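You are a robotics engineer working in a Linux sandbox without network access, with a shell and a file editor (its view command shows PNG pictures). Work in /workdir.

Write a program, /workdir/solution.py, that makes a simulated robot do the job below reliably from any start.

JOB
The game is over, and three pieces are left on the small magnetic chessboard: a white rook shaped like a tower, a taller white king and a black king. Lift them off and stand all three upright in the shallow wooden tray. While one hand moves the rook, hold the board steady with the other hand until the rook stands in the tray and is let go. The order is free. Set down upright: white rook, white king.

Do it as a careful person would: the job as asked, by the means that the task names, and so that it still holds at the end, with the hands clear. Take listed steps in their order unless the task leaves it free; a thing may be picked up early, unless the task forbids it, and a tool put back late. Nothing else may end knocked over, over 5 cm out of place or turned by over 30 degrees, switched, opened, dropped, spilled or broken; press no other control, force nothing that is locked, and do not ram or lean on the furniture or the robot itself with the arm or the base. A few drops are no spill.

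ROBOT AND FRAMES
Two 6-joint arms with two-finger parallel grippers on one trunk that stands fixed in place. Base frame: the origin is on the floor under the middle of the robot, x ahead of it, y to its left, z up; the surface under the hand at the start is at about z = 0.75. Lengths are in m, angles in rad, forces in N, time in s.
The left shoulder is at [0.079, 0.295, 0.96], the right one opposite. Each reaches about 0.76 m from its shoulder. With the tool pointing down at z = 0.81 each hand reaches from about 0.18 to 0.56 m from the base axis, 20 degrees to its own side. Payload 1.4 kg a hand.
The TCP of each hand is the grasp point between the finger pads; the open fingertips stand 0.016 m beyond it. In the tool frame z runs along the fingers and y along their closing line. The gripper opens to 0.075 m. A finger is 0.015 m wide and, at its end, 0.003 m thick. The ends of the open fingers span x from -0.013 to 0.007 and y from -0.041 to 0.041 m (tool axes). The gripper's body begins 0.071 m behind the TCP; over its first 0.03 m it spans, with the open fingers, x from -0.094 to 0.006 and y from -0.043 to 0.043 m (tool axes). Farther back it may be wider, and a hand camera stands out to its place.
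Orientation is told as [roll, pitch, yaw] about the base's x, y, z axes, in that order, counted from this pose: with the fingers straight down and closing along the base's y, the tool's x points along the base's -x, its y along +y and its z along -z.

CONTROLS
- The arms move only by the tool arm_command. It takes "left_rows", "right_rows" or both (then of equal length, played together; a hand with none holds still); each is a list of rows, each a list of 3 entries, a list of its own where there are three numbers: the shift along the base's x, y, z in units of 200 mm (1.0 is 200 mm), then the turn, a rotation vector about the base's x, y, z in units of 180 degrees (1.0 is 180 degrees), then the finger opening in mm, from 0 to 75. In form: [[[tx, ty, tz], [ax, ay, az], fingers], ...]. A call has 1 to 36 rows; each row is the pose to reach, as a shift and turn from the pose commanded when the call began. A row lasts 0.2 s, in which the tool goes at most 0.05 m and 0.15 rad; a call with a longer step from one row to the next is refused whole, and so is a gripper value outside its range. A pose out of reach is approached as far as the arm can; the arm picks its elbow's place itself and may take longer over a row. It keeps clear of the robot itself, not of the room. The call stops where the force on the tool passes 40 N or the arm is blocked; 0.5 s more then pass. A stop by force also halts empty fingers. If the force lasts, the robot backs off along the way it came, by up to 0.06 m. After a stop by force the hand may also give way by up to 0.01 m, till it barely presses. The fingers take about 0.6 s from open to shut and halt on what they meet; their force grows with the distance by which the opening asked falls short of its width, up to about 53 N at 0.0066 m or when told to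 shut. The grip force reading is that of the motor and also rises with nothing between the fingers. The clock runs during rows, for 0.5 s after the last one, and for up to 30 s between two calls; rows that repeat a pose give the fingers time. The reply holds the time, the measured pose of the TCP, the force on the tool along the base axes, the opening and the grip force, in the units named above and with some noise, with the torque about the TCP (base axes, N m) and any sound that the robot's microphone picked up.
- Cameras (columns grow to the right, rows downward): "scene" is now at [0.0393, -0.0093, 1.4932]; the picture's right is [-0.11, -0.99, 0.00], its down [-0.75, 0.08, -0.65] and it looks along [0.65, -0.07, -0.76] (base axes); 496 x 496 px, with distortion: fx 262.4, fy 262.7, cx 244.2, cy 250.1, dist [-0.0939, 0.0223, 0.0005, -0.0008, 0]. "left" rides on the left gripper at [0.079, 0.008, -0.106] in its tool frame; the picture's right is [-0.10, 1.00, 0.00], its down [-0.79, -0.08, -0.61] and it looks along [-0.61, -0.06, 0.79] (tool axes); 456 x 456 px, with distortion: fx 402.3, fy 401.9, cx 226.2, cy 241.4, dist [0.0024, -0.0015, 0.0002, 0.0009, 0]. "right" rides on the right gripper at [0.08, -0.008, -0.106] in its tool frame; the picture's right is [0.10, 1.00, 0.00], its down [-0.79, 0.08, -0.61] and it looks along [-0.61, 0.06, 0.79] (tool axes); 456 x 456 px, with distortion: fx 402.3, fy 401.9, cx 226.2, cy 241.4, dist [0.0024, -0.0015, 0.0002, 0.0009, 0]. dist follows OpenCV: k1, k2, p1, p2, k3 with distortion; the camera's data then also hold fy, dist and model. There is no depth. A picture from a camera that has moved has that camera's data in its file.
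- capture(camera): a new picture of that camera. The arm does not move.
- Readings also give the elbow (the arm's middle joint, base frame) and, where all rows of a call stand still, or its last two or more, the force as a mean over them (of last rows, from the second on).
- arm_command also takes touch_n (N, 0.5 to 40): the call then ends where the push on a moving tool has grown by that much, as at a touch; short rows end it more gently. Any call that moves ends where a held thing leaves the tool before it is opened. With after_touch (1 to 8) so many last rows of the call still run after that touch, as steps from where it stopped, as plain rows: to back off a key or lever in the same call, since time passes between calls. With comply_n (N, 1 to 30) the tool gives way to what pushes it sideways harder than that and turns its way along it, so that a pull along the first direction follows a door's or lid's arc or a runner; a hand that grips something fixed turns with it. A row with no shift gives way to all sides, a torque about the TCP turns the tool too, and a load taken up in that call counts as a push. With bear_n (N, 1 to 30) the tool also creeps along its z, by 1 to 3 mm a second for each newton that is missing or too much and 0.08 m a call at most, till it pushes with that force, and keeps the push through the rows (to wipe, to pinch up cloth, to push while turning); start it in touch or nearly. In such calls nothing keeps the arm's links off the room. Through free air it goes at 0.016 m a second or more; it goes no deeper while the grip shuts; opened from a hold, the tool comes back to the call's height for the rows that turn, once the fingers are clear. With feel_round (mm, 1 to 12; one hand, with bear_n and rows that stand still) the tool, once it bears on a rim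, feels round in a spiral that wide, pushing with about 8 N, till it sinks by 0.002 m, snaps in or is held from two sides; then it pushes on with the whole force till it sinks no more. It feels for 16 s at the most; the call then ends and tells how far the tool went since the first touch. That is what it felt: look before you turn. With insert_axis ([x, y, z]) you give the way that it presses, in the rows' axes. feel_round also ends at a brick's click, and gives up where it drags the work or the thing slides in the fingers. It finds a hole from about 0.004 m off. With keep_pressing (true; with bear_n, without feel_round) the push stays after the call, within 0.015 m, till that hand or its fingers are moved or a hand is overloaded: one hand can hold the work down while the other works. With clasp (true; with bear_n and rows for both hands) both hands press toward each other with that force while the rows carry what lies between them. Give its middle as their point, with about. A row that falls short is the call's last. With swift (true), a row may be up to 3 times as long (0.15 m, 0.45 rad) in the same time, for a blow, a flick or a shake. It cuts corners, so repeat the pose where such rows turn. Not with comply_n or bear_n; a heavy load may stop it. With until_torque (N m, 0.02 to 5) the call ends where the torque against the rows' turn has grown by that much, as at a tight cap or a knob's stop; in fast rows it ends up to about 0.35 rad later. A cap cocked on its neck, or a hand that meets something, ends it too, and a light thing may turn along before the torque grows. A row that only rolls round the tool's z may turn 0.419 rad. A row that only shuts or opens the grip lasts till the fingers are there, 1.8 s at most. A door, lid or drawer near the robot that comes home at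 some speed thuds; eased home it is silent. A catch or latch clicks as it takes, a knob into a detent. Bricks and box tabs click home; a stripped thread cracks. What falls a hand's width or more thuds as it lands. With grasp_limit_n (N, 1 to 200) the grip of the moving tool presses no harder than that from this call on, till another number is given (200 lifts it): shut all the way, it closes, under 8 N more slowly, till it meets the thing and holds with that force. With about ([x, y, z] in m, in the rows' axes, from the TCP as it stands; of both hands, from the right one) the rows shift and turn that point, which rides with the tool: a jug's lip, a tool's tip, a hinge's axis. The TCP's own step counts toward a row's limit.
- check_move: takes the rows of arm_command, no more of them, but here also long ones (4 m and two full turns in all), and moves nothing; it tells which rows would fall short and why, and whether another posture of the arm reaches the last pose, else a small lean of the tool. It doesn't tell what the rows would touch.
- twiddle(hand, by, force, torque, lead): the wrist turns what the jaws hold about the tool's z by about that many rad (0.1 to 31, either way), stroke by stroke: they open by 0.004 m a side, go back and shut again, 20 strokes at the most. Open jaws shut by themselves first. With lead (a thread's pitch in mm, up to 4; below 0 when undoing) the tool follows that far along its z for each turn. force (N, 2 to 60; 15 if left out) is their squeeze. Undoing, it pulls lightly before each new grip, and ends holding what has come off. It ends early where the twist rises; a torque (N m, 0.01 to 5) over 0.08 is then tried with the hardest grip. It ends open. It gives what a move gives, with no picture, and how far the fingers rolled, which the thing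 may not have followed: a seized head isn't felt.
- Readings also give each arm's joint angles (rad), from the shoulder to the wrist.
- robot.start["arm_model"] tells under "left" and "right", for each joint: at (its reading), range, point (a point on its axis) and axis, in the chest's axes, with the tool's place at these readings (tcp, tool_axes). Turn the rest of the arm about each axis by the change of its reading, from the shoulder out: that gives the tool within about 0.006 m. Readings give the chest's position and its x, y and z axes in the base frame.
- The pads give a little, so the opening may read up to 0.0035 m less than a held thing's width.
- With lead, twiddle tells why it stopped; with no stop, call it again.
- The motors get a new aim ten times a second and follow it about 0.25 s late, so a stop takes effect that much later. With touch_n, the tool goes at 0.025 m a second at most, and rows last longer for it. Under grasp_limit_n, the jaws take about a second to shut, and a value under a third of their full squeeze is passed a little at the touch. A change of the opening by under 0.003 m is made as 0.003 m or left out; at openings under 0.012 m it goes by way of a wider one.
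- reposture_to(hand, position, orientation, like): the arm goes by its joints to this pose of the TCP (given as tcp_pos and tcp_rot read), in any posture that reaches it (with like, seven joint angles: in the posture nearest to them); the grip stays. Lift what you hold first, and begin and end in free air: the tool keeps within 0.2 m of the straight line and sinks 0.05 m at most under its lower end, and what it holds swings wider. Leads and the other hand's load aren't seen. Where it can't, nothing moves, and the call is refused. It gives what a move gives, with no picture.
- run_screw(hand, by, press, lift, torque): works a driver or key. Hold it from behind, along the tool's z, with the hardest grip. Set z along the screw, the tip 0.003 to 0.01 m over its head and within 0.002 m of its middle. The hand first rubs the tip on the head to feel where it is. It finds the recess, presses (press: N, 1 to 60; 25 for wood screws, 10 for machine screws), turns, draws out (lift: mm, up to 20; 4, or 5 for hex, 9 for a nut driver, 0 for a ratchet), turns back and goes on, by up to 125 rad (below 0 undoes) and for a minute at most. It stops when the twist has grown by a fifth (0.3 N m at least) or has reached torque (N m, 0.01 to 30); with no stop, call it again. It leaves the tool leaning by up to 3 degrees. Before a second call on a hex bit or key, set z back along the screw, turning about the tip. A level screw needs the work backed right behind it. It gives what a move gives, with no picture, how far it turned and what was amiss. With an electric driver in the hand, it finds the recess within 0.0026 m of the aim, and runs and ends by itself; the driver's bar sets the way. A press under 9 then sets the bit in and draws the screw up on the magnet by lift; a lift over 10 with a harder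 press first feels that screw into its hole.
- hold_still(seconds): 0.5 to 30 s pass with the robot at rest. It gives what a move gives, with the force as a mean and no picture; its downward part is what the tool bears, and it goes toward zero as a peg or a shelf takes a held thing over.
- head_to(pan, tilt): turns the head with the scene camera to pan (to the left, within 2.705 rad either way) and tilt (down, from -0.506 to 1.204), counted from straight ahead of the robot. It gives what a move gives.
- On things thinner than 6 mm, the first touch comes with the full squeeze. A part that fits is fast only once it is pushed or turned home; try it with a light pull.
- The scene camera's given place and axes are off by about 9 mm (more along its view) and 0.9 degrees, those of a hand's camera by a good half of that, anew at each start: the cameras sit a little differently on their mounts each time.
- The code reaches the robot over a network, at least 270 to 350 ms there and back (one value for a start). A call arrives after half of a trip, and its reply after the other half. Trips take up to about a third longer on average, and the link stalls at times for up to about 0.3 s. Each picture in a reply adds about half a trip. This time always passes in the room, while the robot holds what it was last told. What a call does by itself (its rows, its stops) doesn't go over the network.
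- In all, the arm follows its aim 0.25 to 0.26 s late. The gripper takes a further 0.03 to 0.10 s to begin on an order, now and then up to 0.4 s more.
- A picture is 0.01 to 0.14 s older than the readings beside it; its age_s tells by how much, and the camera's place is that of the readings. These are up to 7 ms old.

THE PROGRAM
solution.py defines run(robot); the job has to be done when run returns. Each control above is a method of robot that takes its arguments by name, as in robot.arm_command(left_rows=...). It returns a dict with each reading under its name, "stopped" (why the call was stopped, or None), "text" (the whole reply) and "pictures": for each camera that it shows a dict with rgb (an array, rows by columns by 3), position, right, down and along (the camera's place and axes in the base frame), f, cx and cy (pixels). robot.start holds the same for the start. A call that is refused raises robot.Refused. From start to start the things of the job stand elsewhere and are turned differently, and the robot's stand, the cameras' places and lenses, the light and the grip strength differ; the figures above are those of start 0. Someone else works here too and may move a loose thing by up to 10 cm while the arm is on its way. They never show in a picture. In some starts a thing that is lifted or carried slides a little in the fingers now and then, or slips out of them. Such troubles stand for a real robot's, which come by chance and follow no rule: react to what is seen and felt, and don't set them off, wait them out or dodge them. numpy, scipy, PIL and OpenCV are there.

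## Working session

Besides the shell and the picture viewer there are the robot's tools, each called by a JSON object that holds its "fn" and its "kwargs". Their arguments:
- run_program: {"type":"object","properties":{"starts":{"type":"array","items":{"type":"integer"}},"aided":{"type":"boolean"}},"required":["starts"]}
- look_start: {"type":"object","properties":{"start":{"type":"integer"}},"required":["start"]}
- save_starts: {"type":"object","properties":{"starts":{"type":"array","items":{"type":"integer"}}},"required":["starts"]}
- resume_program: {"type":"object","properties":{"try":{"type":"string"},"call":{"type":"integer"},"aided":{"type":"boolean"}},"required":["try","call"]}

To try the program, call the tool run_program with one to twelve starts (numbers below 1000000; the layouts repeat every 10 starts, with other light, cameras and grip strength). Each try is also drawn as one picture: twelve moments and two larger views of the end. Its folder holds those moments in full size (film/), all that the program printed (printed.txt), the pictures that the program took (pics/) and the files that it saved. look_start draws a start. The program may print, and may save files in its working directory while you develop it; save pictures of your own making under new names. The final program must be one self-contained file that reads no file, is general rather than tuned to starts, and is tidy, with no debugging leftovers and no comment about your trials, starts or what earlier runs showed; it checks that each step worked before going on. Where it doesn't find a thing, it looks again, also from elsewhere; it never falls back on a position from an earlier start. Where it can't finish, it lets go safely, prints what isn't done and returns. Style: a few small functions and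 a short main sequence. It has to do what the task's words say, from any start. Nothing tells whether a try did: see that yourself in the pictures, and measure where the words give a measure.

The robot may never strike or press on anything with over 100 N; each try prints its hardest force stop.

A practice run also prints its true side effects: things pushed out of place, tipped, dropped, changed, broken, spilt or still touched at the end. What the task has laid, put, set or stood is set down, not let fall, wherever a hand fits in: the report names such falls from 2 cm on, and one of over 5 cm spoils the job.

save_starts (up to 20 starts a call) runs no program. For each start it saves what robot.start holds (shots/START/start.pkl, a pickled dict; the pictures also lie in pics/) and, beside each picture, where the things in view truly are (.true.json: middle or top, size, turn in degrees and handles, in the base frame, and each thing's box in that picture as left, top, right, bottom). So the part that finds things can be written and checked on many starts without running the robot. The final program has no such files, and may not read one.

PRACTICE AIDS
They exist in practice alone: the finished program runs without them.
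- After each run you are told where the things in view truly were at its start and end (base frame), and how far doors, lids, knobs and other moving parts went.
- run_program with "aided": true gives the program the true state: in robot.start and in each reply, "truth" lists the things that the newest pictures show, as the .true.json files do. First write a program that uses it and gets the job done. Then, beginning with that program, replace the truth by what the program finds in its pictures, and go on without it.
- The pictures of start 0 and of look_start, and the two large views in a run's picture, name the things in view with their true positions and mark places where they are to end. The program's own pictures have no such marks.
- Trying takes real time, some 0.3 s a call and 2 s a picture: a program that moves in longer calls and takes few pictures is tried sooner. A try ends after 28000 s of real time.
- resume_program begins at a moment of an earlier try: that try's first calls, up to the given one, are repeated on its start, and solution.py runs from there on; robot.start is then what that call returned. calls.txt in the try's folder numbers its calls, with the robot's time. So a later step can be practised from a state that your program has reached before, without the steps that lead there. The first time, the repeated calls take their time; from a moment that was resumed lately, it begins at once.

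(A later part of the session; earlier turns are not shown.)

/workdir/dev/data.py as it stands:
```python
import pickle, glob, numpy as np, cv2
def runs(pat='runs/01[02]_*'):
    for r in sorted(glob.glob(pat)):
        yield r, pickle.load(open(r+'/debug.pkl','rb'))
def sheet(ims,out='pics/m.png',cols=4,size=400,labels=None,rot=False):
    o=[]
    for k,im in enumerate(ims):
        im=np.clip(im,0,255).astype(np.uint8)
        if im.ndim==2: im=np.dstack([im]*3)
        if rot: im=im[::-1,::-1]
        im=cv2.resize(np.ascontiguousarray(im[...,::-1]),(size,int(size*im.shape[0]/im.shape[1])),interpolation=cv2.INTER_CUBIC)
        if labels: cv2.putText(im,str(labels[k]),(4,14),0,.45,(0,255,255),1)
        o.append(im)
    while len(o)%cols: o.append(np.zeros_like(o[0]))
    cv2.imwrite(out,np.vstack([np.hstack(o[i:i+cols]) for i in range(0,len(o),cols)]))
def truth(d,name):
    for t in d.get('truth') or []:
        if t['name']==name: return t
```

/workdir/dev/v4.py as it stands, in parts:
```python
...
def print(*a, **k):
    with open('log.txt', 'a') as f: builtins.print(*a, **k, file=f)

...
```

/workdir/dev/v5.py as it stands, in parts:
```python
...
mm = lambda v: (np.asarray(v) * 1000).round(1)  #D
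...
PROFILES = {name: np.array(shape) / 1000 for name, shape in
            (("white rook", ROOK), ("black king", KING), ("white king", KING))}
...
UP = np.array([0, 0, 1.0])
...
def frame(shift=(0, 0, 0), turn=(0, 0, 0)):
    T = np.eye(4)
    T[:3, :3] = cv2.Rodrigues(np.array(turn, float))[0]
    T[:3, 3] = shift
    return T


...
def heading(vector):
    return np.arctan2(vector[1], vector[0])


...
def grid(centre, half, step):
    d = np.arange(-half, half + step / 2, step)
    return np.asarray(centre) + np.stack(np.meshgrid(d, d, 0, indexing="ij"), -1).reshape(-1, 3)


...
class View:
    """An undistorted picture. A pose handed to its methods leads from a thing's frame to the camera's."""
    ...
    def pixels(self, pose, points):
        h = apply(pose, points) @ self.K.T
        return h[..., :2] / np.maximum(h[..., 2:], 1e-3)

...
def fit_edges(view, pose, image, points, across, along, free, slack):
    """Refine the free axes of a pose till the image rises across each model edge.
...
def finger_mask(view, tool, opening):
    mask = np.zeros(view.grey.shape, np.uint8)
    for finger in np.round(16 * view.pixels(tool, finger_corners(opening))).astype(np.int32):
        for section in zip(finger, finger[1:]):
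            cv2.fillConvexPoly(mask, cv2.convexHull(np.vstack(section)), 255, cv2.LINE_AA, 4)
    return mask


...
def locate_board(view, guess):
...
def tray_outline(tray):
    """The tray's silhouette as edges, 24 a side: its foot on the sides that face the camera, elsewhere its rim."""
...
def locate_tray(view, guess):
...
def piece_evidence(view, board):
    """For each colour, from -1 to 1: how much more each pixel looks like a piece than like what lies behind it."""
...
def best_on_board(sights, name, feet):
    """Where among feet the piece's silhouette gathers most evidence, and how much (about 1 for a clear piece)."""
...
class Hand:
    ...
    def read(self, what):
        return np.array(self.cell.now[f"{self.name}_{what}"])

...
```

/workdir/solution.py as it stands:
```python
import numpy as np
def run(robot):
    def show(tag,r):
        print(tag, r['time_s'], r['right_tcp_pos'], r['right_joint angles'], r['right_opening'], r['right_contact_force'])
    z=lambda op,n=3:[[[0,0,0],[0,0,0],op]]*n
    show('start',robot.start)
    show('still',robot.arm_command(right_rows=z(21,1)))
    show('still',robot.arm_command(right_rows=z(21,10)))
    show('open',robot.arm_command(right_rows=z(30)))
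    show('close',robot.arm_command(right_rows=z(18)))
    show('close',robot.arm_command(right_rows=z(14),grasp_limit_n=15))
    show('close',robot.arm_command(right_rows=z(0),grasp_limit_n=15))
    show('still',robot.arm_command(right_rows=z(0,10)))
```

```bash
cd /workdir && sed -n 283,560p dev/v5.py
```

```text
    def wood(rgb):
        red, green, blue = np.moveaxis(cv2.GaussianBlur(rgb, (0, 0), 0.7), 2, 0)
        hue = (green - blue) / np.maximum(red - blue, 10)
        yellower = hue - np.median(hue[red - blue > np.percentile(red - blue, 70)])
        darker = cv2.medianBlur(red.astype(np.uint8), 91) - red
        return ramp(yellower, -0.01, 0.08) * ramp(darker, 0, 15) * (red > 1.02 * green) * (red > 1.1 * blue)

    def block(x, y):
        out = np.maximum(abs(x) - TRAY_HALF[0], abs(y) - TRAY_HALF[1])
        inside, around = out < 0, (out > 0.003) & (out < 0.015)
        return inside / inside.sum() - around / around.sum()

    return match_from_above(view, SURFACE["tray"], wood, block, 0.5)


def tray_outline(tray):
    """The tray's silhouette as edges, 24 a side: its foot on the sides that face the camera, elsewhere its rim."""
    ring = np.array([toward(yaw)[:2] for yaw in np.linspace(-np.pi / 4, 7 * np.pi / 4, 96, endpoint=False)])
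    ring *= TRAY_HALF / abs(ring).max(1, keepdims=True)
    core = ring.clip(TRAY_CORNER - TRAY_HALF, TRAY_HALF - TRAY_CORNER)
    out = unit(ring - core)
    near = ((inv(tray)[:2, 3] - ring) * out).sum(1) > 0
    return (np.c_[core + TRAY_CORNER * out, np.where(near, -0.001, TRAY_RIM)],
            0.003 * np.c_[out, np.where(near, -1, 1)], 0.001 * np.cross(UP, np.c_[out, 0 * near]))


def locate_tray(view, guess):
    rgb = cv2.GaussianBlur(view.rgb, (0, 0), 0.8)
    orange = rgb[..., 0] - rgb[..., 1]
    tone = np.log(rgb + 8) @ (-1.5, 2, -0.85)  # higher on wood than on the table, in shade and in glare
    wood = ramp(tone - np.median(tone[orange > np.percentile(orange, 90)]), 0.05, 0.3) * (orange > 0)
    for reach, step, turns in ((0.036, 0.003, range(-12, 13, 4)), (0.12, 0.005, range(-30, 31, 6))):
        shifts, options = grid((0, 0, 0), reach, step), []
        for turn in np.radians(turns):
            trial = guess @ frame(turn=turn * UP)
            points, across, _ = tray_outline(trial)
            inside, *outside = (view.sample(wood, trial, points + k * across + shifts[:, None]) for k in (-0.8, 0.8, 2))
            score = np.nansum(inside - np.fmax(*outside), axis=1)
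            options.append((score.max(), trial @ frame(shifts[score.argmax()])))
        tray = max(options, key=lambda option: option[0])[1]
        tray, met, in_view = fit_edges(view, tray, -100 * wood, *tray_outline(tray), [0, 1, 2, 5], 2.5)
        log(f'[tray {met.reshape(4, -1).sum(1)}/{in_view.sum()}]', end='')  #D
        if np.sort(met.reshape(4, -1).sum(1))[1] >= 7 and met.sum() > 0.45 * in_view.sum():
            return tray
    return None


# ---------------------------------------------------------------- seeing the pieces

def silhouette(base, name, feet):
    """A piece standing at each of feet, as the camera sees it: points up its middle, sideways, and half widths."""
    rays = unit(feet + 0.01 * UP - inv(base)[:3, 3])
    sideways = unit(np.cross(rays, UP))
    dip = max(abs(rays.mean(0) @ UP), 0.1)
    z = np.linspace(0, PROFILES[name][-1, 0], 48)
    rise = z * np.sqrt(1 - dip ** 2)
    rows = np.arange(-0.005 * dip, rise[-1], 0.0008)[:, None]
    widths = np.sqrt((np.interp(z, *PROFILES[name].T) ** 2 - ((rows - rise) / dip) ** 2).max(1, keepdims=True))
    return feet[:, None] + rows * np.cross(sideways, rays)[:, None], sideways[:, None], widths


def piece_evidence(view, board):
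    """For each colour, from -1 to 1: how much more each pixel looks like a piece than like what lies behind it."""
    centres, light = squares(8)
    rgb = cv2.GaussianBlur(view.rgb, (0, 0), 0.6) + 5
    bright, yellow = np.log(rgb.mean(2)), np.log(rgb[..., 0] / rgb[..., 2])
    xy = view.on_plane(board)
    far = abs(xy).max(2)
    rank, file = np.moveaxis(np.clip(xy / SQUARE + 4, 0, 7.99).astype(int), 2, 0)

    def level(image, sign):
        values = view.sample(image, board, centres)
        known = (light == sign) & np.isfinite(values)
        nearest = norm(centres[:, :, None] - centres[known], axis=3).argsort(2)[..., :7]
        return np.median(values[known][nearest], axis=2)[rank, file]

    shade = ramp((bright - level(bright, -1)) / (level(bright, 1) - level(bright, -1)), 0.35, 0.65)
    tint = yellow - level(yellow, 1)
    beyond = far > BOARD_HALF
    pale = np.where(far < 4 * SQUARE, light[rank, file] > 0, ~beyond)
    side = abs(view.on_plane(board @ frame(-SURFACE["board"] * UP))).max(2) < BOARD_HALF + 0.004
    on_light, on_dark = (cv2.dilate(np.uint8(mask), np.ones((3, 3))) > 0 for mask in (pale, np.where(beyond, side, ~pale)))
    white = np.select([beyond, on_light], [1.2, 0.5 + 1.5 * ramp(tint, 0.03, 0.11)], 2) * (1 - ramp(tint, 0.5, 0.7))
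    black = np.select([on_dark, beyond], [1, 1.5], 2)
    return {"white": shade * white - 1, "black": (1 - shade) * black - 1}


def best_on_board(sights, name, feet):
    """Where among feet the piece's silhouette gathers most evidence, and how much (about 1 for a clear piece)."""
    for _ in range(2):
        score = 0
        for view, board, evidence in sights:
            middle, sideways, widths = silhouette(board, name, feet)
            for part in np.linspace(-0.86, 0.86, 7):
                values = view.sample(evidence[name.split()[0]], board, middle + part * widths * sideways)
                score = score + np.nan_to_num(values) @ widths[:, 0] / (0.6 * len(sights))
        foot = feet[score.argmax()]
        feet = grid(foot, 0.002, 0.0004)
    return score.max(), foot


def find_pieces(sights, names):
    """The feet of these pieces in the board's frame, for the naming that explains the pictures best."""
    options = []
    for order in (names, names[::-1]):
        free, found = grid((0, 0, 0), 0.062, 0.002), {}
        for name in order:
            found[name] = best_on_board(sights, name, free)
            free = free[norm(free - found[name][1], axis=1) > 0.011]
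        options.append(found)
    found = max(options, key=lambda option: sum(score for score, _ in option.values()))
    log('pieces', {n: (round(float(s), 2), mm(p[:2]).tolist()) for n, (s, p) in found.items()}, [round(float(sum(s for s, _ in o.values())), 2) for o in options])  #D
    return {name: foot for name, (score, foot) in found.items() if score > -1}


def best_outline(view, base, name, feet):
    """Where among feet both flanks of a standing piece show against a plain ground, and what share of them."""
    colour = np.log(cv2.GaussianBlur(view.rgb, (0, 0), 0.6) + 15)
    colour += 2 * (colour - colour.mean(2, keepdims=True))
    middle, sideways, widths = silhouette(base, name, feet)
    flanks = []
    for side in (-sideways, sideways):
        inner, outer, beyond = (view.sample(colour, base, middle + (widths + d) * side) for d in (-8e-4, 8e-4, 24e-4))
        flanks.append(ramp(np.nan_to_num(norm(inner - outer, axis=2) - norm(outer - beyond, axis=2)), 0.03, 0.2))
    score = np.minimum(*flanks).mean(1)
    return score.max(), feet[score.argmax()]


# ---------------------------------------------------------------- the robot

class Cell:
    """The robot's latest readings and what is known of the things."""

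    def __init__(self, robot):
        self.robot, self.now = robot, robot.start
        self.hands = [Hand(self, "left"), Hand(self, "right")]
        self.things = {}  # board and tray, as the scene camera places them
        self.pieces = {}  # feet in the board's frame
        self.placed = {}  # feet in the tray's frame

    def act(self, control, **arguments):
        self.now = getattr(self.robot, control)(**arguments)
        if self.now["stopped"]:
            raise Trouble(self.now["stopped"])

    def view(self, camera):
        reply = self.robot.capture(camera=camera)
        DEBUG.append(dict(camera=camera, picture=reply["pictures"][camera], now={k: v for k, v in self.now.items() if k not in ('pictures', 'truth', 'arm_model')}, truth=reply.get('truth')))  #D
        for t in reply.get('truth') or []:  #D
            if t['name'] in PROFILES or t['name'] in ('folding chessboard', 'wooden piece tray'):  #D
                new, old = np.r_[np.array(t['centre']) * 1000, t['yaw'], t['tilt']], TRUE.get(t['name'])  #D
                if old is None or abs(new - old)[[0, 1, 2, 4]].max() > 1.5:  #D
                    log('   TRUTH', t['name'], new.round()); TRUE[t['name']] = new  #D
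        return View(reply["pictures"][camera])


class Hand:
    """One arm and its camera. Its poses are its own best estimate, which the camera keeps level and at true height."""

    def __init__(self, cell, name):
        self.cell, self.name, self.side = cell, name, 1 if name == "left" else -1
        start = cell.robot.start
        model, chest = start["arm_model"][name], np.array(start["chest position"])
        self.joints = [k for k, axis in enumerate(model["axis"]) if norm(axis) > 0.5]
        self.zero, self.limits, points, axes = (np.array(model[key])[self.joints]
                                                for key in ("at", "range", "point", "axis"))
        self.points, self.axes = points + chest, unit(axes)
        self.flange = frame(model["tcp"] + chest, Rotation.from_matrix(np.transpose(model["tool_axes"])).as_rotvec())
        self.views = [View(start["pictures"][name])]  # pictures of the open fingers, till they are located
        self.mount = self.read_mount = inv(self.views[0].pose) @ self.read_pose()
        self.fix = np.eye(4)  # from the pose that is read to the true one
        self.lead = np.zeros(6)  # how far the joints' aims lie ahead of them
        self.things = {}  # board and tray, as this hand places them
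        self.jaws, self.held, self.pressing = 75, None, False

    def read(self, what):
        return np.array(self.cell.now[f"{self.name}_{what}"])

    def angles(self):
        return self.read("joint angles")[self.joints]

    def read_pose(self):
        turn = Rotation.from_euler("xyz", self.read("tcp_rot")) * Rotation.from_euler("y", np.pi)
        return frame(self.read("tcp_pos"), turn.as_rotvec())

    def pose(self):
        return self.read_pose() @ self.fix

    def off(self, goal):
        return norm(between(self.pose(), goal) * [1, 1, 1, 0.04, 0.04, 0.04])

    def bearing(self, point):
        return heading(point - self.points[0])

    def forward(self, q):
        """The tool's pose and Jacobian at these joint angles."""
        T, hinges = np.eye(4), []
        for point, axis, turn in zip(self.points, self.axes, q - self.zero):
            hinges.append((apply(T, point), T[:3, :3] @ axis))
            T = T @ frame(point, axis * turn) @ frame(-point)
        T = T @ self.flange
        points, axes = np.swapaxes(hinges, 0, 1)
        return T, np.hstack([np.cross(axes, T[:3, 3] - points), axes]).T

    def inverse(self, goal, q, elbow):
        """Joint angles near q that reach goal with the elbow bent by at least so much, or None."""
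        low, high = self.limits.T + [[0.04], [-0.04]]
        low[2] = elbow
        for _ in range(25):
            T, jacobian = self.forward(q)
            miss = between(T, goal)
            if norm(miss) < 2e-5:
                return q
            step = np.linalg.solve(jacobian.T @ jacobian + 1e-6 * np.eye(6), jacobian.T @ miss)
            q = np.clip(q + step / max(1, abs(step).max() / 0.4), low, high)
        return None

    def reaches(self, pose, elbow=0.55):
        guess = np.array([-self.side * self.bearing(pose[:3, 3]), 1.0, 1.2, 0.6, 1.57, 0])
        return self.inverse(pose @ inv(self.fix), guess, elbow) is not None

    def follow(self, aims, keep, **options):
        """Play a list of joint aims; keep is the share of the last aim's lead that the next call allows for."""
        origin = self.forward(self.angles() + self.lead)[0]
        steps = [between(origin, self.forward(aim)[0]) for aim in aims]
        self.lead = np.zeros(6)
        rows = [[list(step[:3] / 0.2), list(step[3:] / np.pi), self.jaws] for step in steps]
        self.cell.act("arm_command", **{f"{self.name}_rows": rows}, **options)
        self.lead = keep * (aims[-1] - self.angles())

    def move(self, goal, pace=0.025):
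        """Go to goal, rising early and sinking late, with each joint's aim ahead of it by its play."""
        path = [self.angles()]
        start = self.forward(path[0])[0]
        way = between(self.read_pose(), goal @ inv(self.fix))
        parts = np.linspace(0, 1, 21)[1:, None]
        shifts = parts * way[:3] + parts * (1 - parts) * min(abs(way[2]), norm(way[:2])) * UP
        for shift, turn in zip(shifts, parts * way[3:]):
            path.append(self.inverse(moved(start, shift, turn), path[-1], 0.3))
            if path[-1] is None:
                raise Trouble(f"the {self.name} hand cannot reach there")
        rows = np.maximum(abs(np.diff(path, axis=0)).max(1) / min(0.08, 6 * pace), norm(way[:3]) / pace / 20 + 1e-6)
        rows = np.r_[0, rows.cumsum()]
        t = np.linspace(0, 1, min(int(rows[-1]) + 3, 32))
        eased = rows[-1] * (0.3 * t + 0.7 * t ** 2 * (3 - 2 * t))
        path = np.column_stack([np.interp(eased, rows, joint) for joint in np.transpose(path)])
        lead, aims = np.zeros(6), []
        for q, ahead in zip(path, path[1:]):
            lead = np.where(abs(ahead - q) * len(path) > 1.5e-3, np.sign(ahead - q) * PLAY, lead)
            aims += [ahead + lead] if aims else [q + lead, ahead + lead]
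        self.follow(aims + [aims[-1], aims[-1], path[-1]], 0.7)
        miss, now = between(self.pose(), goal), self.cell.now  #D
        MOVES.append(dict(hand=self.name, q0=path[0], q=path[-1], got=self.angles(), lead=lead, miss=miss, way=way))  #D
        log(f"  t={now['time_s']} {self.name} move", mm(way[:3]), 'miss', mm(miss[:3]), 'F', now[self.name + '_contact_force'], 'op', now[self.name + '_opening'], *[l for l in now['text'].split('\n') if not l.startswith(('left_', 'right_', 'chest', 'head', 'time', 'left joints', 'right joints'))])  #D

    def settle(self, goal, pace):
        for _ in range(4):
            self.move(goal, pace)
            if self.off(goal) < 0.003:
                break

    def rise(self, height):
        self.move(moved(self.pose(), height * UP), 0.005)

    def park(self):
        goal = tool_pose(np.array([0.30, 0.30 * self.side, 0.955]), 0, 0)
        if self.off(goal) > 0.03:
            self.move(goal, 0.03)

    def press(self, force):
        """Let the soft joints push straight down with this force. Returns how far the hand sank."""
        q, height = self.angles(), self.pose()[2, 3]
        before = self.pose()  #D
        lead = -force * self.forward(q)[1][2] / STIFFNESS
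        self.follow([q + self.lead + part * (lead - self.lead) for part in (0.25, 0.5, 0.75, 1, 1, 1)], 1)
        log('  press', force, 'moved', mm(between(before, self.pose())[:3]), self.cell.now.get(self.name + '_mean force'))  #D
        return height - self.pose()[2, 3]
```

```bash
cd /workdir && sed -n 560,572p dev/v5.py && cat > dev/t31.py <<'EOF'
import sys,time; sys.path.insert(0,'dev')
from data import *
import v5
from v5 import *
L=[]
v5.log=lambda *a,**k: L.append(' '.join(map(str,a)))
def getview(d):
    v=View(d['picture']); v.hidden=cv2.dilate(finger_mask(v,d['mount'],d['now'][d['camera']+'_opening']),np.ones((7,7)))>0
    return v
ims=[];lab=[]
for r,D in runs('runs/012*'):
    t=truth(D[0],'wooden piece tray'); TT=frame((*t['centre'][:2],0.754),np.radians(t['yaw'])*UP)
    for k,d in enumerate(D):
        tag=d.get('tag','')
        if tag.startswith(('clear','check')):
            L.clear()
            v=getview(d); g=d['mount']@inv(d['pose'])@TT; s=locate_tray(v,g)
            print(r[9:],tag,' '.join(L), s is not None)
            if s is None:
                im=v.rgb.copy()
                for p in v.pixels(g,tray_outline(g)[0]): cv2.circle(im,tuple(int(x) for x in p),1,(0,255,0),-1)
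                ims.append(im); lab.append(r[9:]+tag)
sheet(ims,labels=lab)
EOF
python dev/t31.py
```

```text
    def grip(self, opening):
        self.jaws = opening
        before = self.pose()  #D
        self.follow([self.angles() + self.lead] * 3, 1, grasp_limit_n=15)
        log(f"  {self.name} grip", opening, self.read('opening'), self.read('finger_force'), mm(between(before, self.pose())[:3]))  #D

    def has_piece(self):
        return self.jaws == 0 and self.read("opening") > 0.002

    def look(self):
        view = self.cell.view(self.name)
        view.hidden = cv2.dilate(finger_mask(view, self.mount, self.read("opening")), np.ones((7, 7))) > 0
start1 clear white rook [tray [ 0  2 20 18]/54] [tray [ 0  3 20 18]/54] False
start1 clear black king [tray [18 22 23 16]/85] True
start1 clear white king [tray [16 16 24 20]/93] True
start1 check tray [tray [ 5  4 21 24]/90] [tray [ 8  4 22 24]/91] True
start10 clear white rook [tray [24  7  8 24]/72] True
start10 clear black king [tray [ 0 14 24 24]/63] True
start10 clear white king [tray [ 0 10 21 21]/55] True
start10 check tray [tray [24 18  5 24]/96] True
start11 clear white rook [tray [ 0 12 20 18]/54] True
start11 clear black king [tray [21 20 23  2]/91] True
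start11 clear white king [tray [19 20 21  0]/73] True
start11 check tray [tray [10 19 24 24]/85] True
start13 clear white rook [tray [ 0 13 20  9]/50] True
start13 clear black king [tray [ 0 20 21  5]/64] [tray [ 0 20 21  6]/64] False
start13 clear white king [tray [18 20 17  0]/68] True
start13 check tray [tray [ 0 23 24  2]/96] [tray [ 1 23 24  4]/96] False
start2 clear white rook [tray [19 20  0  4]/59] [tray [20 20  0  4]/59] False
start2 clear black king [tray [13 17 23  0]/72] True
start2 clear white king [tray [20 22  0 23]/71] True
start2 check tray [tray [21 22 20 19]/92] True
start5 clear white rook [tray [10 24 24  1]/59] True
start5 clear black king [tray [22 24 23  6]/83] True
start5 clear white king [tray [22 24  6  0]/53] [tray [22 24  6  0]/53] False
start5 check tray [tray [24 24 23 17]/96] True
start6 clear white rook [tray [ 0  3 24 20]/54] [tray [ 0  4 24 20]/54] False
start6 clear black king [tray [22 24 24 15]/86] True
start6 clear white king [tray [20 24 22  9]/93] True
start6 check tray [tray [24  3 18 24]/94] True
start7 clear white rook [tray [ 0 14 24  9]/53] True
start7 clear black king [tray [24 22  4 19]/75] True
start7 clear white king [tray [21 23  0 15]/62] True
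start7 check tray [tray [17 16 24 24]/92] True
start8 clear white rook [tray [13 24 24 14]/81] True
start8 clear black king [tray [ 0 24 24 19]/88] True
start9 clear white rook [tray [13 18 21  0]/85] True
start9 clear black king [tray [23  1 21 21]/78] True
start9 clear white king [tray [24  1  2 20]/54] [tray [24  1  0 18]/49] False
start9 check tray [tray [23 13 24 23]/96] True
```

View /workdir/pics/m.png

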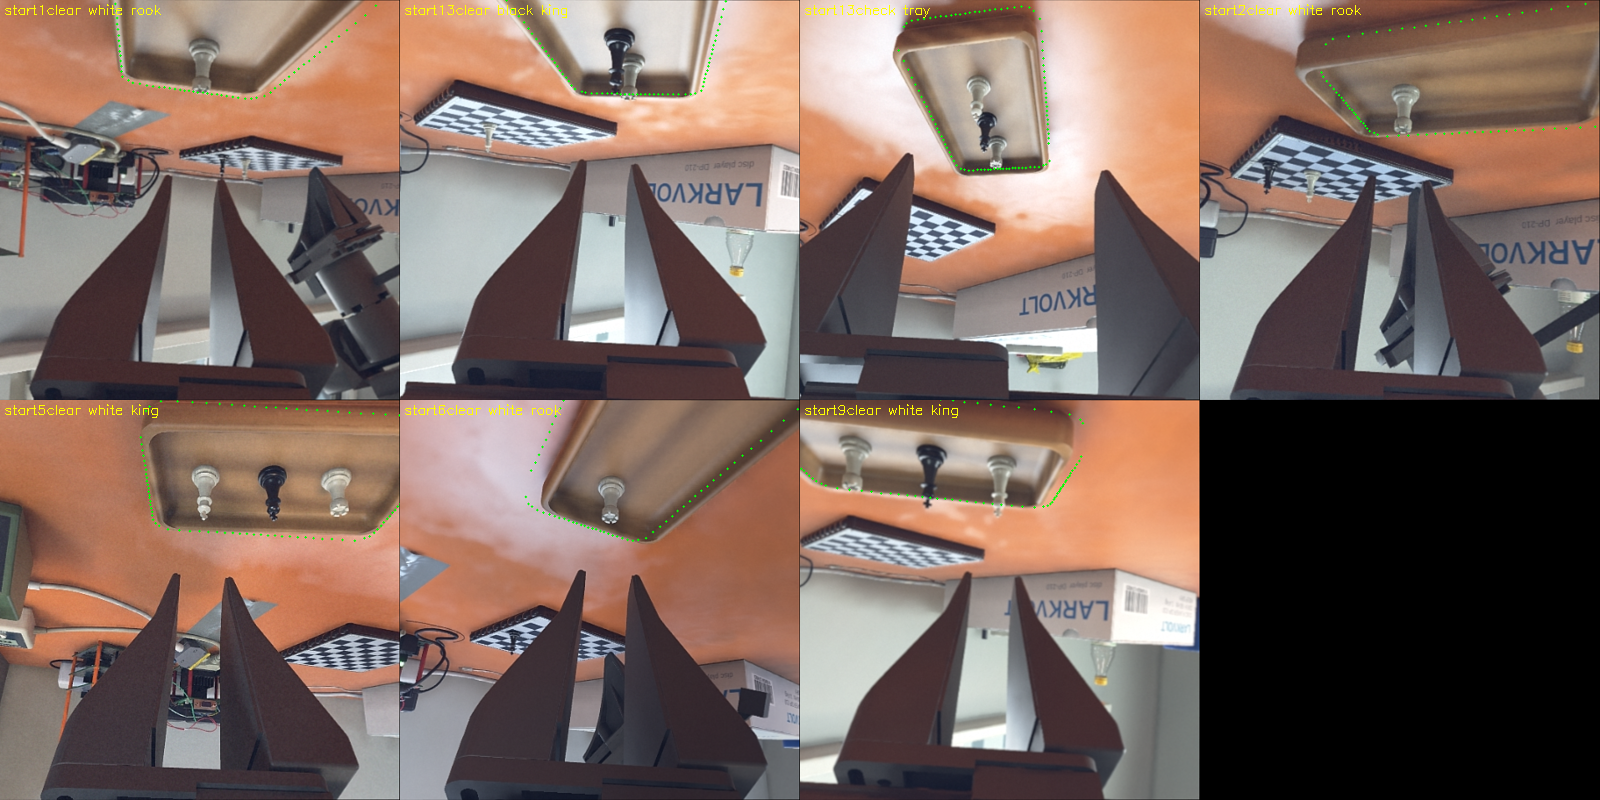

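```bash
cd /workdir && python - <<'EOF'
s=open('dev/v5.py').read()
s=s.replace("""        if np.sort(met.reshape(4, -1).sum(1))[1] >= 7 and met.sum() > 0.45 * in_view.sum():
            return tray
""","""        sides = met.reshape(2, 2, -1).sum(2)
        if np.sort(sides, axis=None)[1] < 6:  # two sides do not tell the height
            tray, met, in_view = fit_edges(view, rough, -100 * wood, *tray_outline(rough), [0, 1, 5], 2.5)
        if sides.max(0).min() >= 10 and met.sum() > 0.45 * in_view.sum():
            return tray
""").replace("""        tray = max(options, key=lambda option: option[0])[1]
        tray, met, in_view = fit_edges(view, tray, -100 * wood, *tray_outline(tray), [0, 1, 2, 5], 2.5)
""","""        rough = max(options, key=lambda option: option[0])[1]
        tray, met, in_view = fit_edges(view, rough, -100 * wood, *tray_outline(rough), [0, 1, 2, 5], 2.5)
""")
open('dev/v5.py','w').write(s)
s=open('dev/t31.py').read()
s=s.replace("print(r[9:],tag,' '.join(L), s is not None)","print(r[9:],tag,' '.join(L), None if s is None else (mm((inv(g)@s)[:3,3]), np.degrees(heading((inv(g)@s)[:,0])).round()))").replace("if s is None:\n","if s is None or np.sort(eval(L[-1].split('[tray ')[1].split('/')[0].replace('[ ','[').replace('  ',' ').replace(' ',',')))[1]<7:\n                g=g if s is None else s\n")
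open('dev/t31.py','w').write(s)
EOF
python dev/t31.py
```

```text
start1 clear white rook [tray [ 0  2 20 18]/54] (array([ 5.4,  4.9, -0. ]), np.float64(-0.0))
start1 clear black king [tray [18 22 23 16]/85] (array([5.3, 3.9, 1.3]), np.float64(1.0))
start1 clear white king [tray [16 16 24 20]/93] (array([4.5, 3.8, 0.7]), np.float64(1.0))
start1 check tray [tray [ 5  4 21 24]/90] (array([6. , 0.7, 0. ]), np.float64(0.0))
start10 clear white rook [tray [24  7  8 24]/72] (array([14.3, -1.9, -0.1]), np.float64(-0.0))
start10 clear black king [tray [ 0 14 24 24]/63] (array([ 1.5, -3. , -0.3]), np.float64(1.0))
start10 clear white king [tray [ 0 10 21 21]/55] (array([ 0.8, -2.2,  0.7]), np.float64(1.0))
start10 check tray [tray [24 18  5 24]/96] (array([14.7, -0.8, -2.2]), np.float64(0.0))
start11 clear white rook [tray [ 0 12 20 18]/54] (array([-2.2,  2.7, -3.3]), np.float64(1.0))
start11 clear black king [tray [21 20 23  2]/91] (array([5.8, 5.1, 0.7]), np.float64(1.0))
start11 clear white king [tray [19 20 21  0]/73] (array([5. , 6.1, 1.7]), np.float64(1.0))
start11 check tray [tray [10 19 24 24]/85] (array([ 0.4, -1.6, -3.3]), np.float64(1.0))
start13 clear white rook [tray [ 0 13 20  9]/50] (array([-4.,  2., -1.]), np.float64(0.0))
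start13 clear black king [tray [ 0 20 21  5]/64] (array([-4.3,  2.3,  0. ]), np.float64(-2.0))
start13 clear white king [tray [18 20 17  0]/68] (array([6.7, 3.3, 0.9]), np.float64(2.0))
start13 check tray [tray [ 0 23 24  2]/96] (array([-8. ,  2.7,  0. ]), np.float64(1.0))
start2 clear white rook [tray [19 20  0  4]/59] (array([ 8.9, -2.7,  0. ]), np.float64(2.0))
start2 clear black king [tray [13 17 23  0]/72] (array([ 8.9, -1.3,  0.3]), np.float64(2.0))
start2 clear white king [tray [20 22  0 23]/71] (array([-0. , -3.8, -0.1]), np.float64(2.0))
start2 check tray [tray [21 22 20 19]/92] (array([ 7.1, -0.7,  6.3]), np.float64(2.0))
start5 clear white rook [tray [10 24 24  1]/59] (array([-1.7,  2.5, -0.5]), np.float64(3.0))
start5 clear black king [tray [22 24 23  6]/83] (array([-1.8,  0.9, -1.3]), np.float64(3.0))
start5 clear white king [tray [22 24  6  0]/53] (array([-0.2,  0.1, -1.9]), np.float64(3.0))
start5 check tray [tray [24 24 23 17]/96] (array([-4.5, -0.3, -0.5]), np.float64(3.0))
start6 clear white rook [tray [ 0  3 24 20]/54] (array([ 1. , -6.7,  0. ]), np.float64(0.0))
start6 clear black king [tray [22 24 24 15]/86] (array([ 0.3, -0.5,  1.3]), np.float64(-1.0))
start6 clear white king [tray [20 24 22  9]/93] (array([-0.4,  1.5,  1.6]), np.float64(-1.0))
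start6 check tray [tray [24  3 18 24]/94] (array([-1.9, -7.2, -2.6]), np.float64(-0.0))
start7 clear white rook [tray [ 0 14 24  9]/53] (array([-1.7,  1.5, -3.1]), np.float64(1.0))
start7 clear black king [tray [24 22  4 19]/75] (array([0.1, 3. , 2. ]), np.float64(6.0))
start7 clear white king [tray [21 23  0 15]/62] (array([2.9, 1.2, 2.3]), np.float64(5.0))
start7 check tray [tray [17 16 24 24]/92] (array([-1.6, -0.3, -3.5]), np.float64(1.0))
start8 clear white rook [tray [13 24 24 14]/81] (array([-15.6,   0.1,  -1.1]), np.float64(-1.0))
start8 clear black king [tray [ 0 24 24 19]/88] (array([-15.5,   2.6,  -2. ]), np.float64(-1.0))
start9 clear white rook [tray [13 18 21  0]/85] (array([-2.8, -7.3, -2.8]), np.float64(-0.0))
start9 clear black king [tray [23  1 21 21]/78] (array([-3.2, -3.8, -2.8]), np.float64(-1.0))
start9 clear white king [tray [24  1  2 20]/54] (array([-4.9, -0.1, -0. ]), np.float64(-1.0))
start9 check tray [tray [23 13 24 23]/96] (array([-5. , -4.4,  0.7]), np.float64(-0.0))
```

```bash
cd /workdir && cat > dev/t32.py <<'EOF'
import sys,time; sys.path.insert(0,'dev')
from data import *
import v5
from v5 import *
v5.log=lambda *a,**k: None
def getview(d):
    v=View(d['picture']); v.hidden=cv2.dilate(finger_mask(v,d['mount'],d['now'][d['camera']+'_opening']),np.ones((7,7)))>0
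    return v
TRUEP={'white rook':(-.054,-.054,0),'black king':(-.008,-.054,0),'white king':(-.008,-.023,0)}
ims=[];lab=[]
for r,D in runs('runs/012*'):
    sights=[]
    for k,d in enumerate(D):
        if 'board' in d and d.get('tag')=='survey':
            v=getview(d); s=locate_board(v,d['board'])
            sights.append((v,s,piece_evidence(v,s)))
            c=v.pixels(s,(-.03,-.035,.01)).astype(int); ims.append(cv2.getRectSubPix(v.rgb,(170,170),tuple(map(float,c)))); lab.append(r[9:])
    sights=sights[:2]
    M=np.array([[best_on_board(sights,n,grid(TRUEP[p],0.004,0.001))[0] for p in ('white rook','white king')] for n in ('white rook','white king')])
    free=grid((0,0,0),.062,.002)
    for p in TRUEP.values(): free=free[norm(free-p,axis=1)>0.013]
    print(r[9:],M.round(2).tolist(),'margin',round(M[0,0]+M[1,1]-M[0,1]-M[1,0],2),'black',round(best_on_board(sights,'black king',grid(TRUEP['black king'],0.004,0.001))[0],2),'absent',[round(best_on_board(sights,n,free)[0],2) for n in PROFILES])
sheet(ims,labels=lab,cols=6,size=280,rot=True)
EOF
python dev/t32.py
```

```text
start1 [[0.9, 0.8], [0.86, 0.89]] margin 0.13 black 0.23 absent [np.float64(0.1), np.float64(-0.11), np.float64(0.02)]
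start10 [[1.0, 0.8], [1.03, 0.88]] margin 0.06 black 0.22 absent [np.float64(-0.06), np.float64(0.02), np.float64(-0.07)]
start11 [[0.86, 0.85], [0.83, 0.97]] margin 0.15 black 0.25 absent [np.float64(-0.02), np.float64(-0.16), np.float64(-0.07)]
start13 [[0.76, 0.66], [0.72, 0.78]] margin 0.15 black 0.28 absent [np.float64(-0.05), np.float64(-0.13), np.float64(-0.09)]
start2 [[0.64, 0.99], [0.63, 1.09]] margin 0.12 black 0.26 absent [np.float64(-0.0), np.float64(-0.13), np.float64(-0.02)]
start5 [[0.45, 0.97], [0.44, 1.09]] margin 0.13 black 0.27 absent [np.float64(-0.0), np.float64(-0.08), np.float64(0.0)]
start6 [[1.01, 0.88], [1.0, 0.99]] margin 0.12 black 0.27 absent [np.float64(-0.08), np.float64(-0.07), np.float64(-0.24)]
start7 [[0.93, 0.88], [0.93, 0.99]] margin 0.11 black 0.21 absent [np.float64(-0.04), np.float64(-0.05), np.float64(-0.08)]
start8 [[0.96, 0.89], [0.98, 1.01]] margin 0.1 black 0.14 absent [np.float64(-0.12), np.float64(-0.01), np.float64(-0.15)]
start9 [[0.96, 0.89], [0.96, 1.0]] margin 0.1 black 0.28 absent [np.float64(0.02), np.float64(-0.07), np.float64(-0.03)]
```

```bash
cd /workdir && python - <<'EOF'
s=open('dev/v5.py').read()
s=s.replace("if score > -1}",'if score > (0.2 if "white" in name else 0.04)}')
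open('dev/v5.py','w').write(s)
EOF
cp dev/v5.py solution.py
```

```text
(no output)
```

{"fn": "run_program", "kwargs": {"starts": [0,1], "aided": true}}

```text
start 0: the program ran to its end; ended at 215 s after 106 calls; force stops 0; side effects: none; picture: runs/014_start0/film.png
truly, at the start (base frame, m): folding chessboard middle [0.566, 0.1, 0.755], turned -90.0 degrees; piece tray top [0.436, -0.004, 0.754], turned 105.0 degrees; wooden piece tray middle [0.436, -0.004, 0.757], turned 105.0 degrees; clock start and pause key middle [0.465, -0.302, 0.767], slid to -0.0 (shut 0.0, open 0.002); clock lever middle [0.508, -0.32, 0.8], turned to 3.5 degrees (shut -4.0, open 4.0); chess clock middle [0.495, -0.32, 0.773], turned -90.0 degrees; far chessboard half middle [0.635, 0.1, 0.758], turned to -0.0 degrees (shut 180.0, open 0.0); white serial lead middle [0.587, -0.178, 0.755]; carton lid middle [0.649, 0.424, 0.833], turned to -0.0 degrees (shut 0.0, open 150.0); white carton middle [0.649, 0.43, 0.791], turned -90.0 degrees; beige serial lead middle [0.658, -0.134, 0.754]; grey serial plug middle [0.656, -0.098, 0.766], turned -47.0 degrees; thin wire offcut middle [0.69, 0.014, 0.75]; yellow gender changer middle [0.687, -0.07, 0.766], turned -47.0 degrees; round power plug middle [0.729, -0.004, 0.814], turned -90.0 degrees; serial link tester middle [0.662, -0.299, 0.763], turned -90.0 degrees
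truly, at the end (base frame, m): white rook middle [0.427, 0.022, 0.763], turned -96.0 degrees; folding chessboard middle [0.568, 0.099, 0.755], turned -91.0 degrees; piece tray top [0.436, -0.004, 0.754], turned 105.0 degrees; black king middle [0.435, -0.004, 0.766], turned -105.0 degrees; white king middle [0.448, -0.036, 0.766], turned -110.0 degrees; clock start and pause key middle [0.465, -0.302, 0.767], slid to -0.0 (shut 0.0, open 0.002); clock plus one minute key middle [0.465, -0.326, 0.767], slid to -0.0 (shut 0.0, open 0.002); clock lever middle [0.508, -0.32, 0.8], turned to 3.5 degrees (shut -4.0, open 4.0); clock reset key middle [0.465, -0.35, 0.767], slid to -0.0 (shut 0.0, open 0.002); chess clock middle [0.495, -0.32, 0.773], turned -90.0 degrees; white jack plug middle [0.565, -0.264, 0.754], turned 9.0 degrees; white serial lead middle [0.587, -0.178, 0.755]; carton lid middle [0.649, 0.424, 0.833], turned to -0.0 degrees (shut 0.0, open 150.0); wooden piece tray middle [0.436, -0.004, 0.757], turned 105.0 degrees; tester ping key middle [0.647, -0.284, 0.777], slid to -0.0 (shut 0.0, open 0.002); kitchen scale middle [0.555, -0.52, 0.759], turned -90.0 degrees
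truly, parts that move: clock start and pause key slides from 0 (shut) to 2 (open) mm: -0 at the start, -0 to -0 on the way, -0 at the end; clock lever turns from -4 (shut) to 4 (open) degrees: 3.5 at the start, 3.5 to 3.5 on the way, 3.5 at the end; far chessboard half turns from 180 (shut) to 0 (open) degrees: -0 at the start, -0 to -0 on the way, -0 at the end; carton lid turns from 0 (shut) to 150 (open) degrees: -0 at the start, -0 to -0 on the way, -0 at the end; clock plus one minute key slides from 0 (shut) to 2 (open) mm: -0 at the start, -0 to -0 on the way, -0 at the end; clock reset key slides from 0 (shut) to 2 (open) mm: -0 at the start, -0 to -0 on the way, -0 at the end; tester ping key slides from 0 (shut) to 2 (open) mm: -0 at the start, -0 to -0 on the way, -0 at the end; tester clear key slides from 0 (shut) to 2 (open) mm: -0 at the start, -0 to -0 on the way, -0 at the end
All three pieces stand in the tray.

start 1: the program ran to its end; ended at 235 s after 105 calls; force stops 0; side effects: none; picture: runs/014_start1/film.png
truly, at the start (base frame, m): white rook middle [0.646, 0.096, 0.77], turned -98.0 degrees; folding chessboard middle [0.666, 0.15, 0.755], turned -90.0 degrees; piece tray top [0.478, -0.063, 0.754], turned -158.0 degrees; black king middle [0.692, 0.096, 0.773], turned -90.0 degrees; white king middle [0.692, 0.127, 0.773], turned -90.0 degrees; wooden piece tray middle [0.478, -0.063, 0.757], turned -158.0 degrees; clock lever middle [0.608, -0.27, 0.8], turned to 3.5 degrees (shut -4.0, open 4.0); chess clock middle [0.595, -0.27, 0.773], turned -90.0 degrees; white jack plug middle [0.665, -0.214, 0.754], turned 9.0 degrees; white serial lead middle [0.687, -0.128, 0.755]
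truly, at the end (base frame, m): white rook middle [0.506, -0.055, 0.763], turned -103.0 degrees; folding chessboard middle [0.671, 0.149, 0.755], turned -90.0 degrees; piece tray top [0.478, -0.063, 0.754], turned -158.0 degrees; black king middle [0.484, -0.065, 0.766], turned -93.0 degrees; white king middle [0.45, -0.07, 0.766], turned -121.0 degrees; clock reset key middle [0.565, -0.3, 0.767], slid to -0.0 (shut 0.0, open 0.002); clock plus one minute key middle [0.565, -0.276, 0.767], slid to -0.0 (shut 0.0, open 0.002); clock start and pause key middle [0.565, -0.252, 0.767], slid to -0.0 (shut 0.0, open 0.002); clock lever middle [0.608, -0.27, 0.8], turned to 3.5 degrees (shut -4.0, open 4.0); chess clock middle [0.595, -0.27, 0.773], turned -90.0 degrees; wooden piece tray middle [0.478, -0.063, 0.757], turned -158.0 degrees; kitchen scale tare button middle [0.569, -0.525, 0.769], slid to -0.0 (shut 0.0, open 0.002); white jack plug middle [0.665, -0.214, 0.754], turned 9.0 degrees; kitchen scale middle [0.655, -0.47, 0.759], turned -90.0 degrees
truly, parts that move: clock lever turns from -4 (shut) to 4 (open) degrees: 3.5 at the start, 3.5 to 3.5 on the way, 3.5 at the end; far chessboard half turns from 180 (shut) to 0 (open) degrees: -0 at the start, -0 to -0 on the way, -0 at the end; clock reset key slides from 0 (shut) to 2 (open) mm: -0 at the start, -0 to -0 on the way, -0 at the end; clock plus one minute key slides from 0 (shut) to 2 (open) mm: -0 at the start, -0 to -0 on the way, -0 at the end; clock start and pause key slides from 0 (shut) to 2 (open) mm: -0 at the start, -0 to -0 on the way, -0 at the end; carton lid turns from 0 (shut) to 150 (open) degrees: -0 at the start, -0 to -0 on the way, -0 at the end; tester ping key slides from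 0 (shut) to 2 (open) mm: -0 at the start, -0 to -0 on the way, -0 at the end; tester clear key slides from 0 (shut) to 2 (open) mm: -0 at the start, -0 to -0 on the way, -0 at the end
All three pieces stand in the tray.
```

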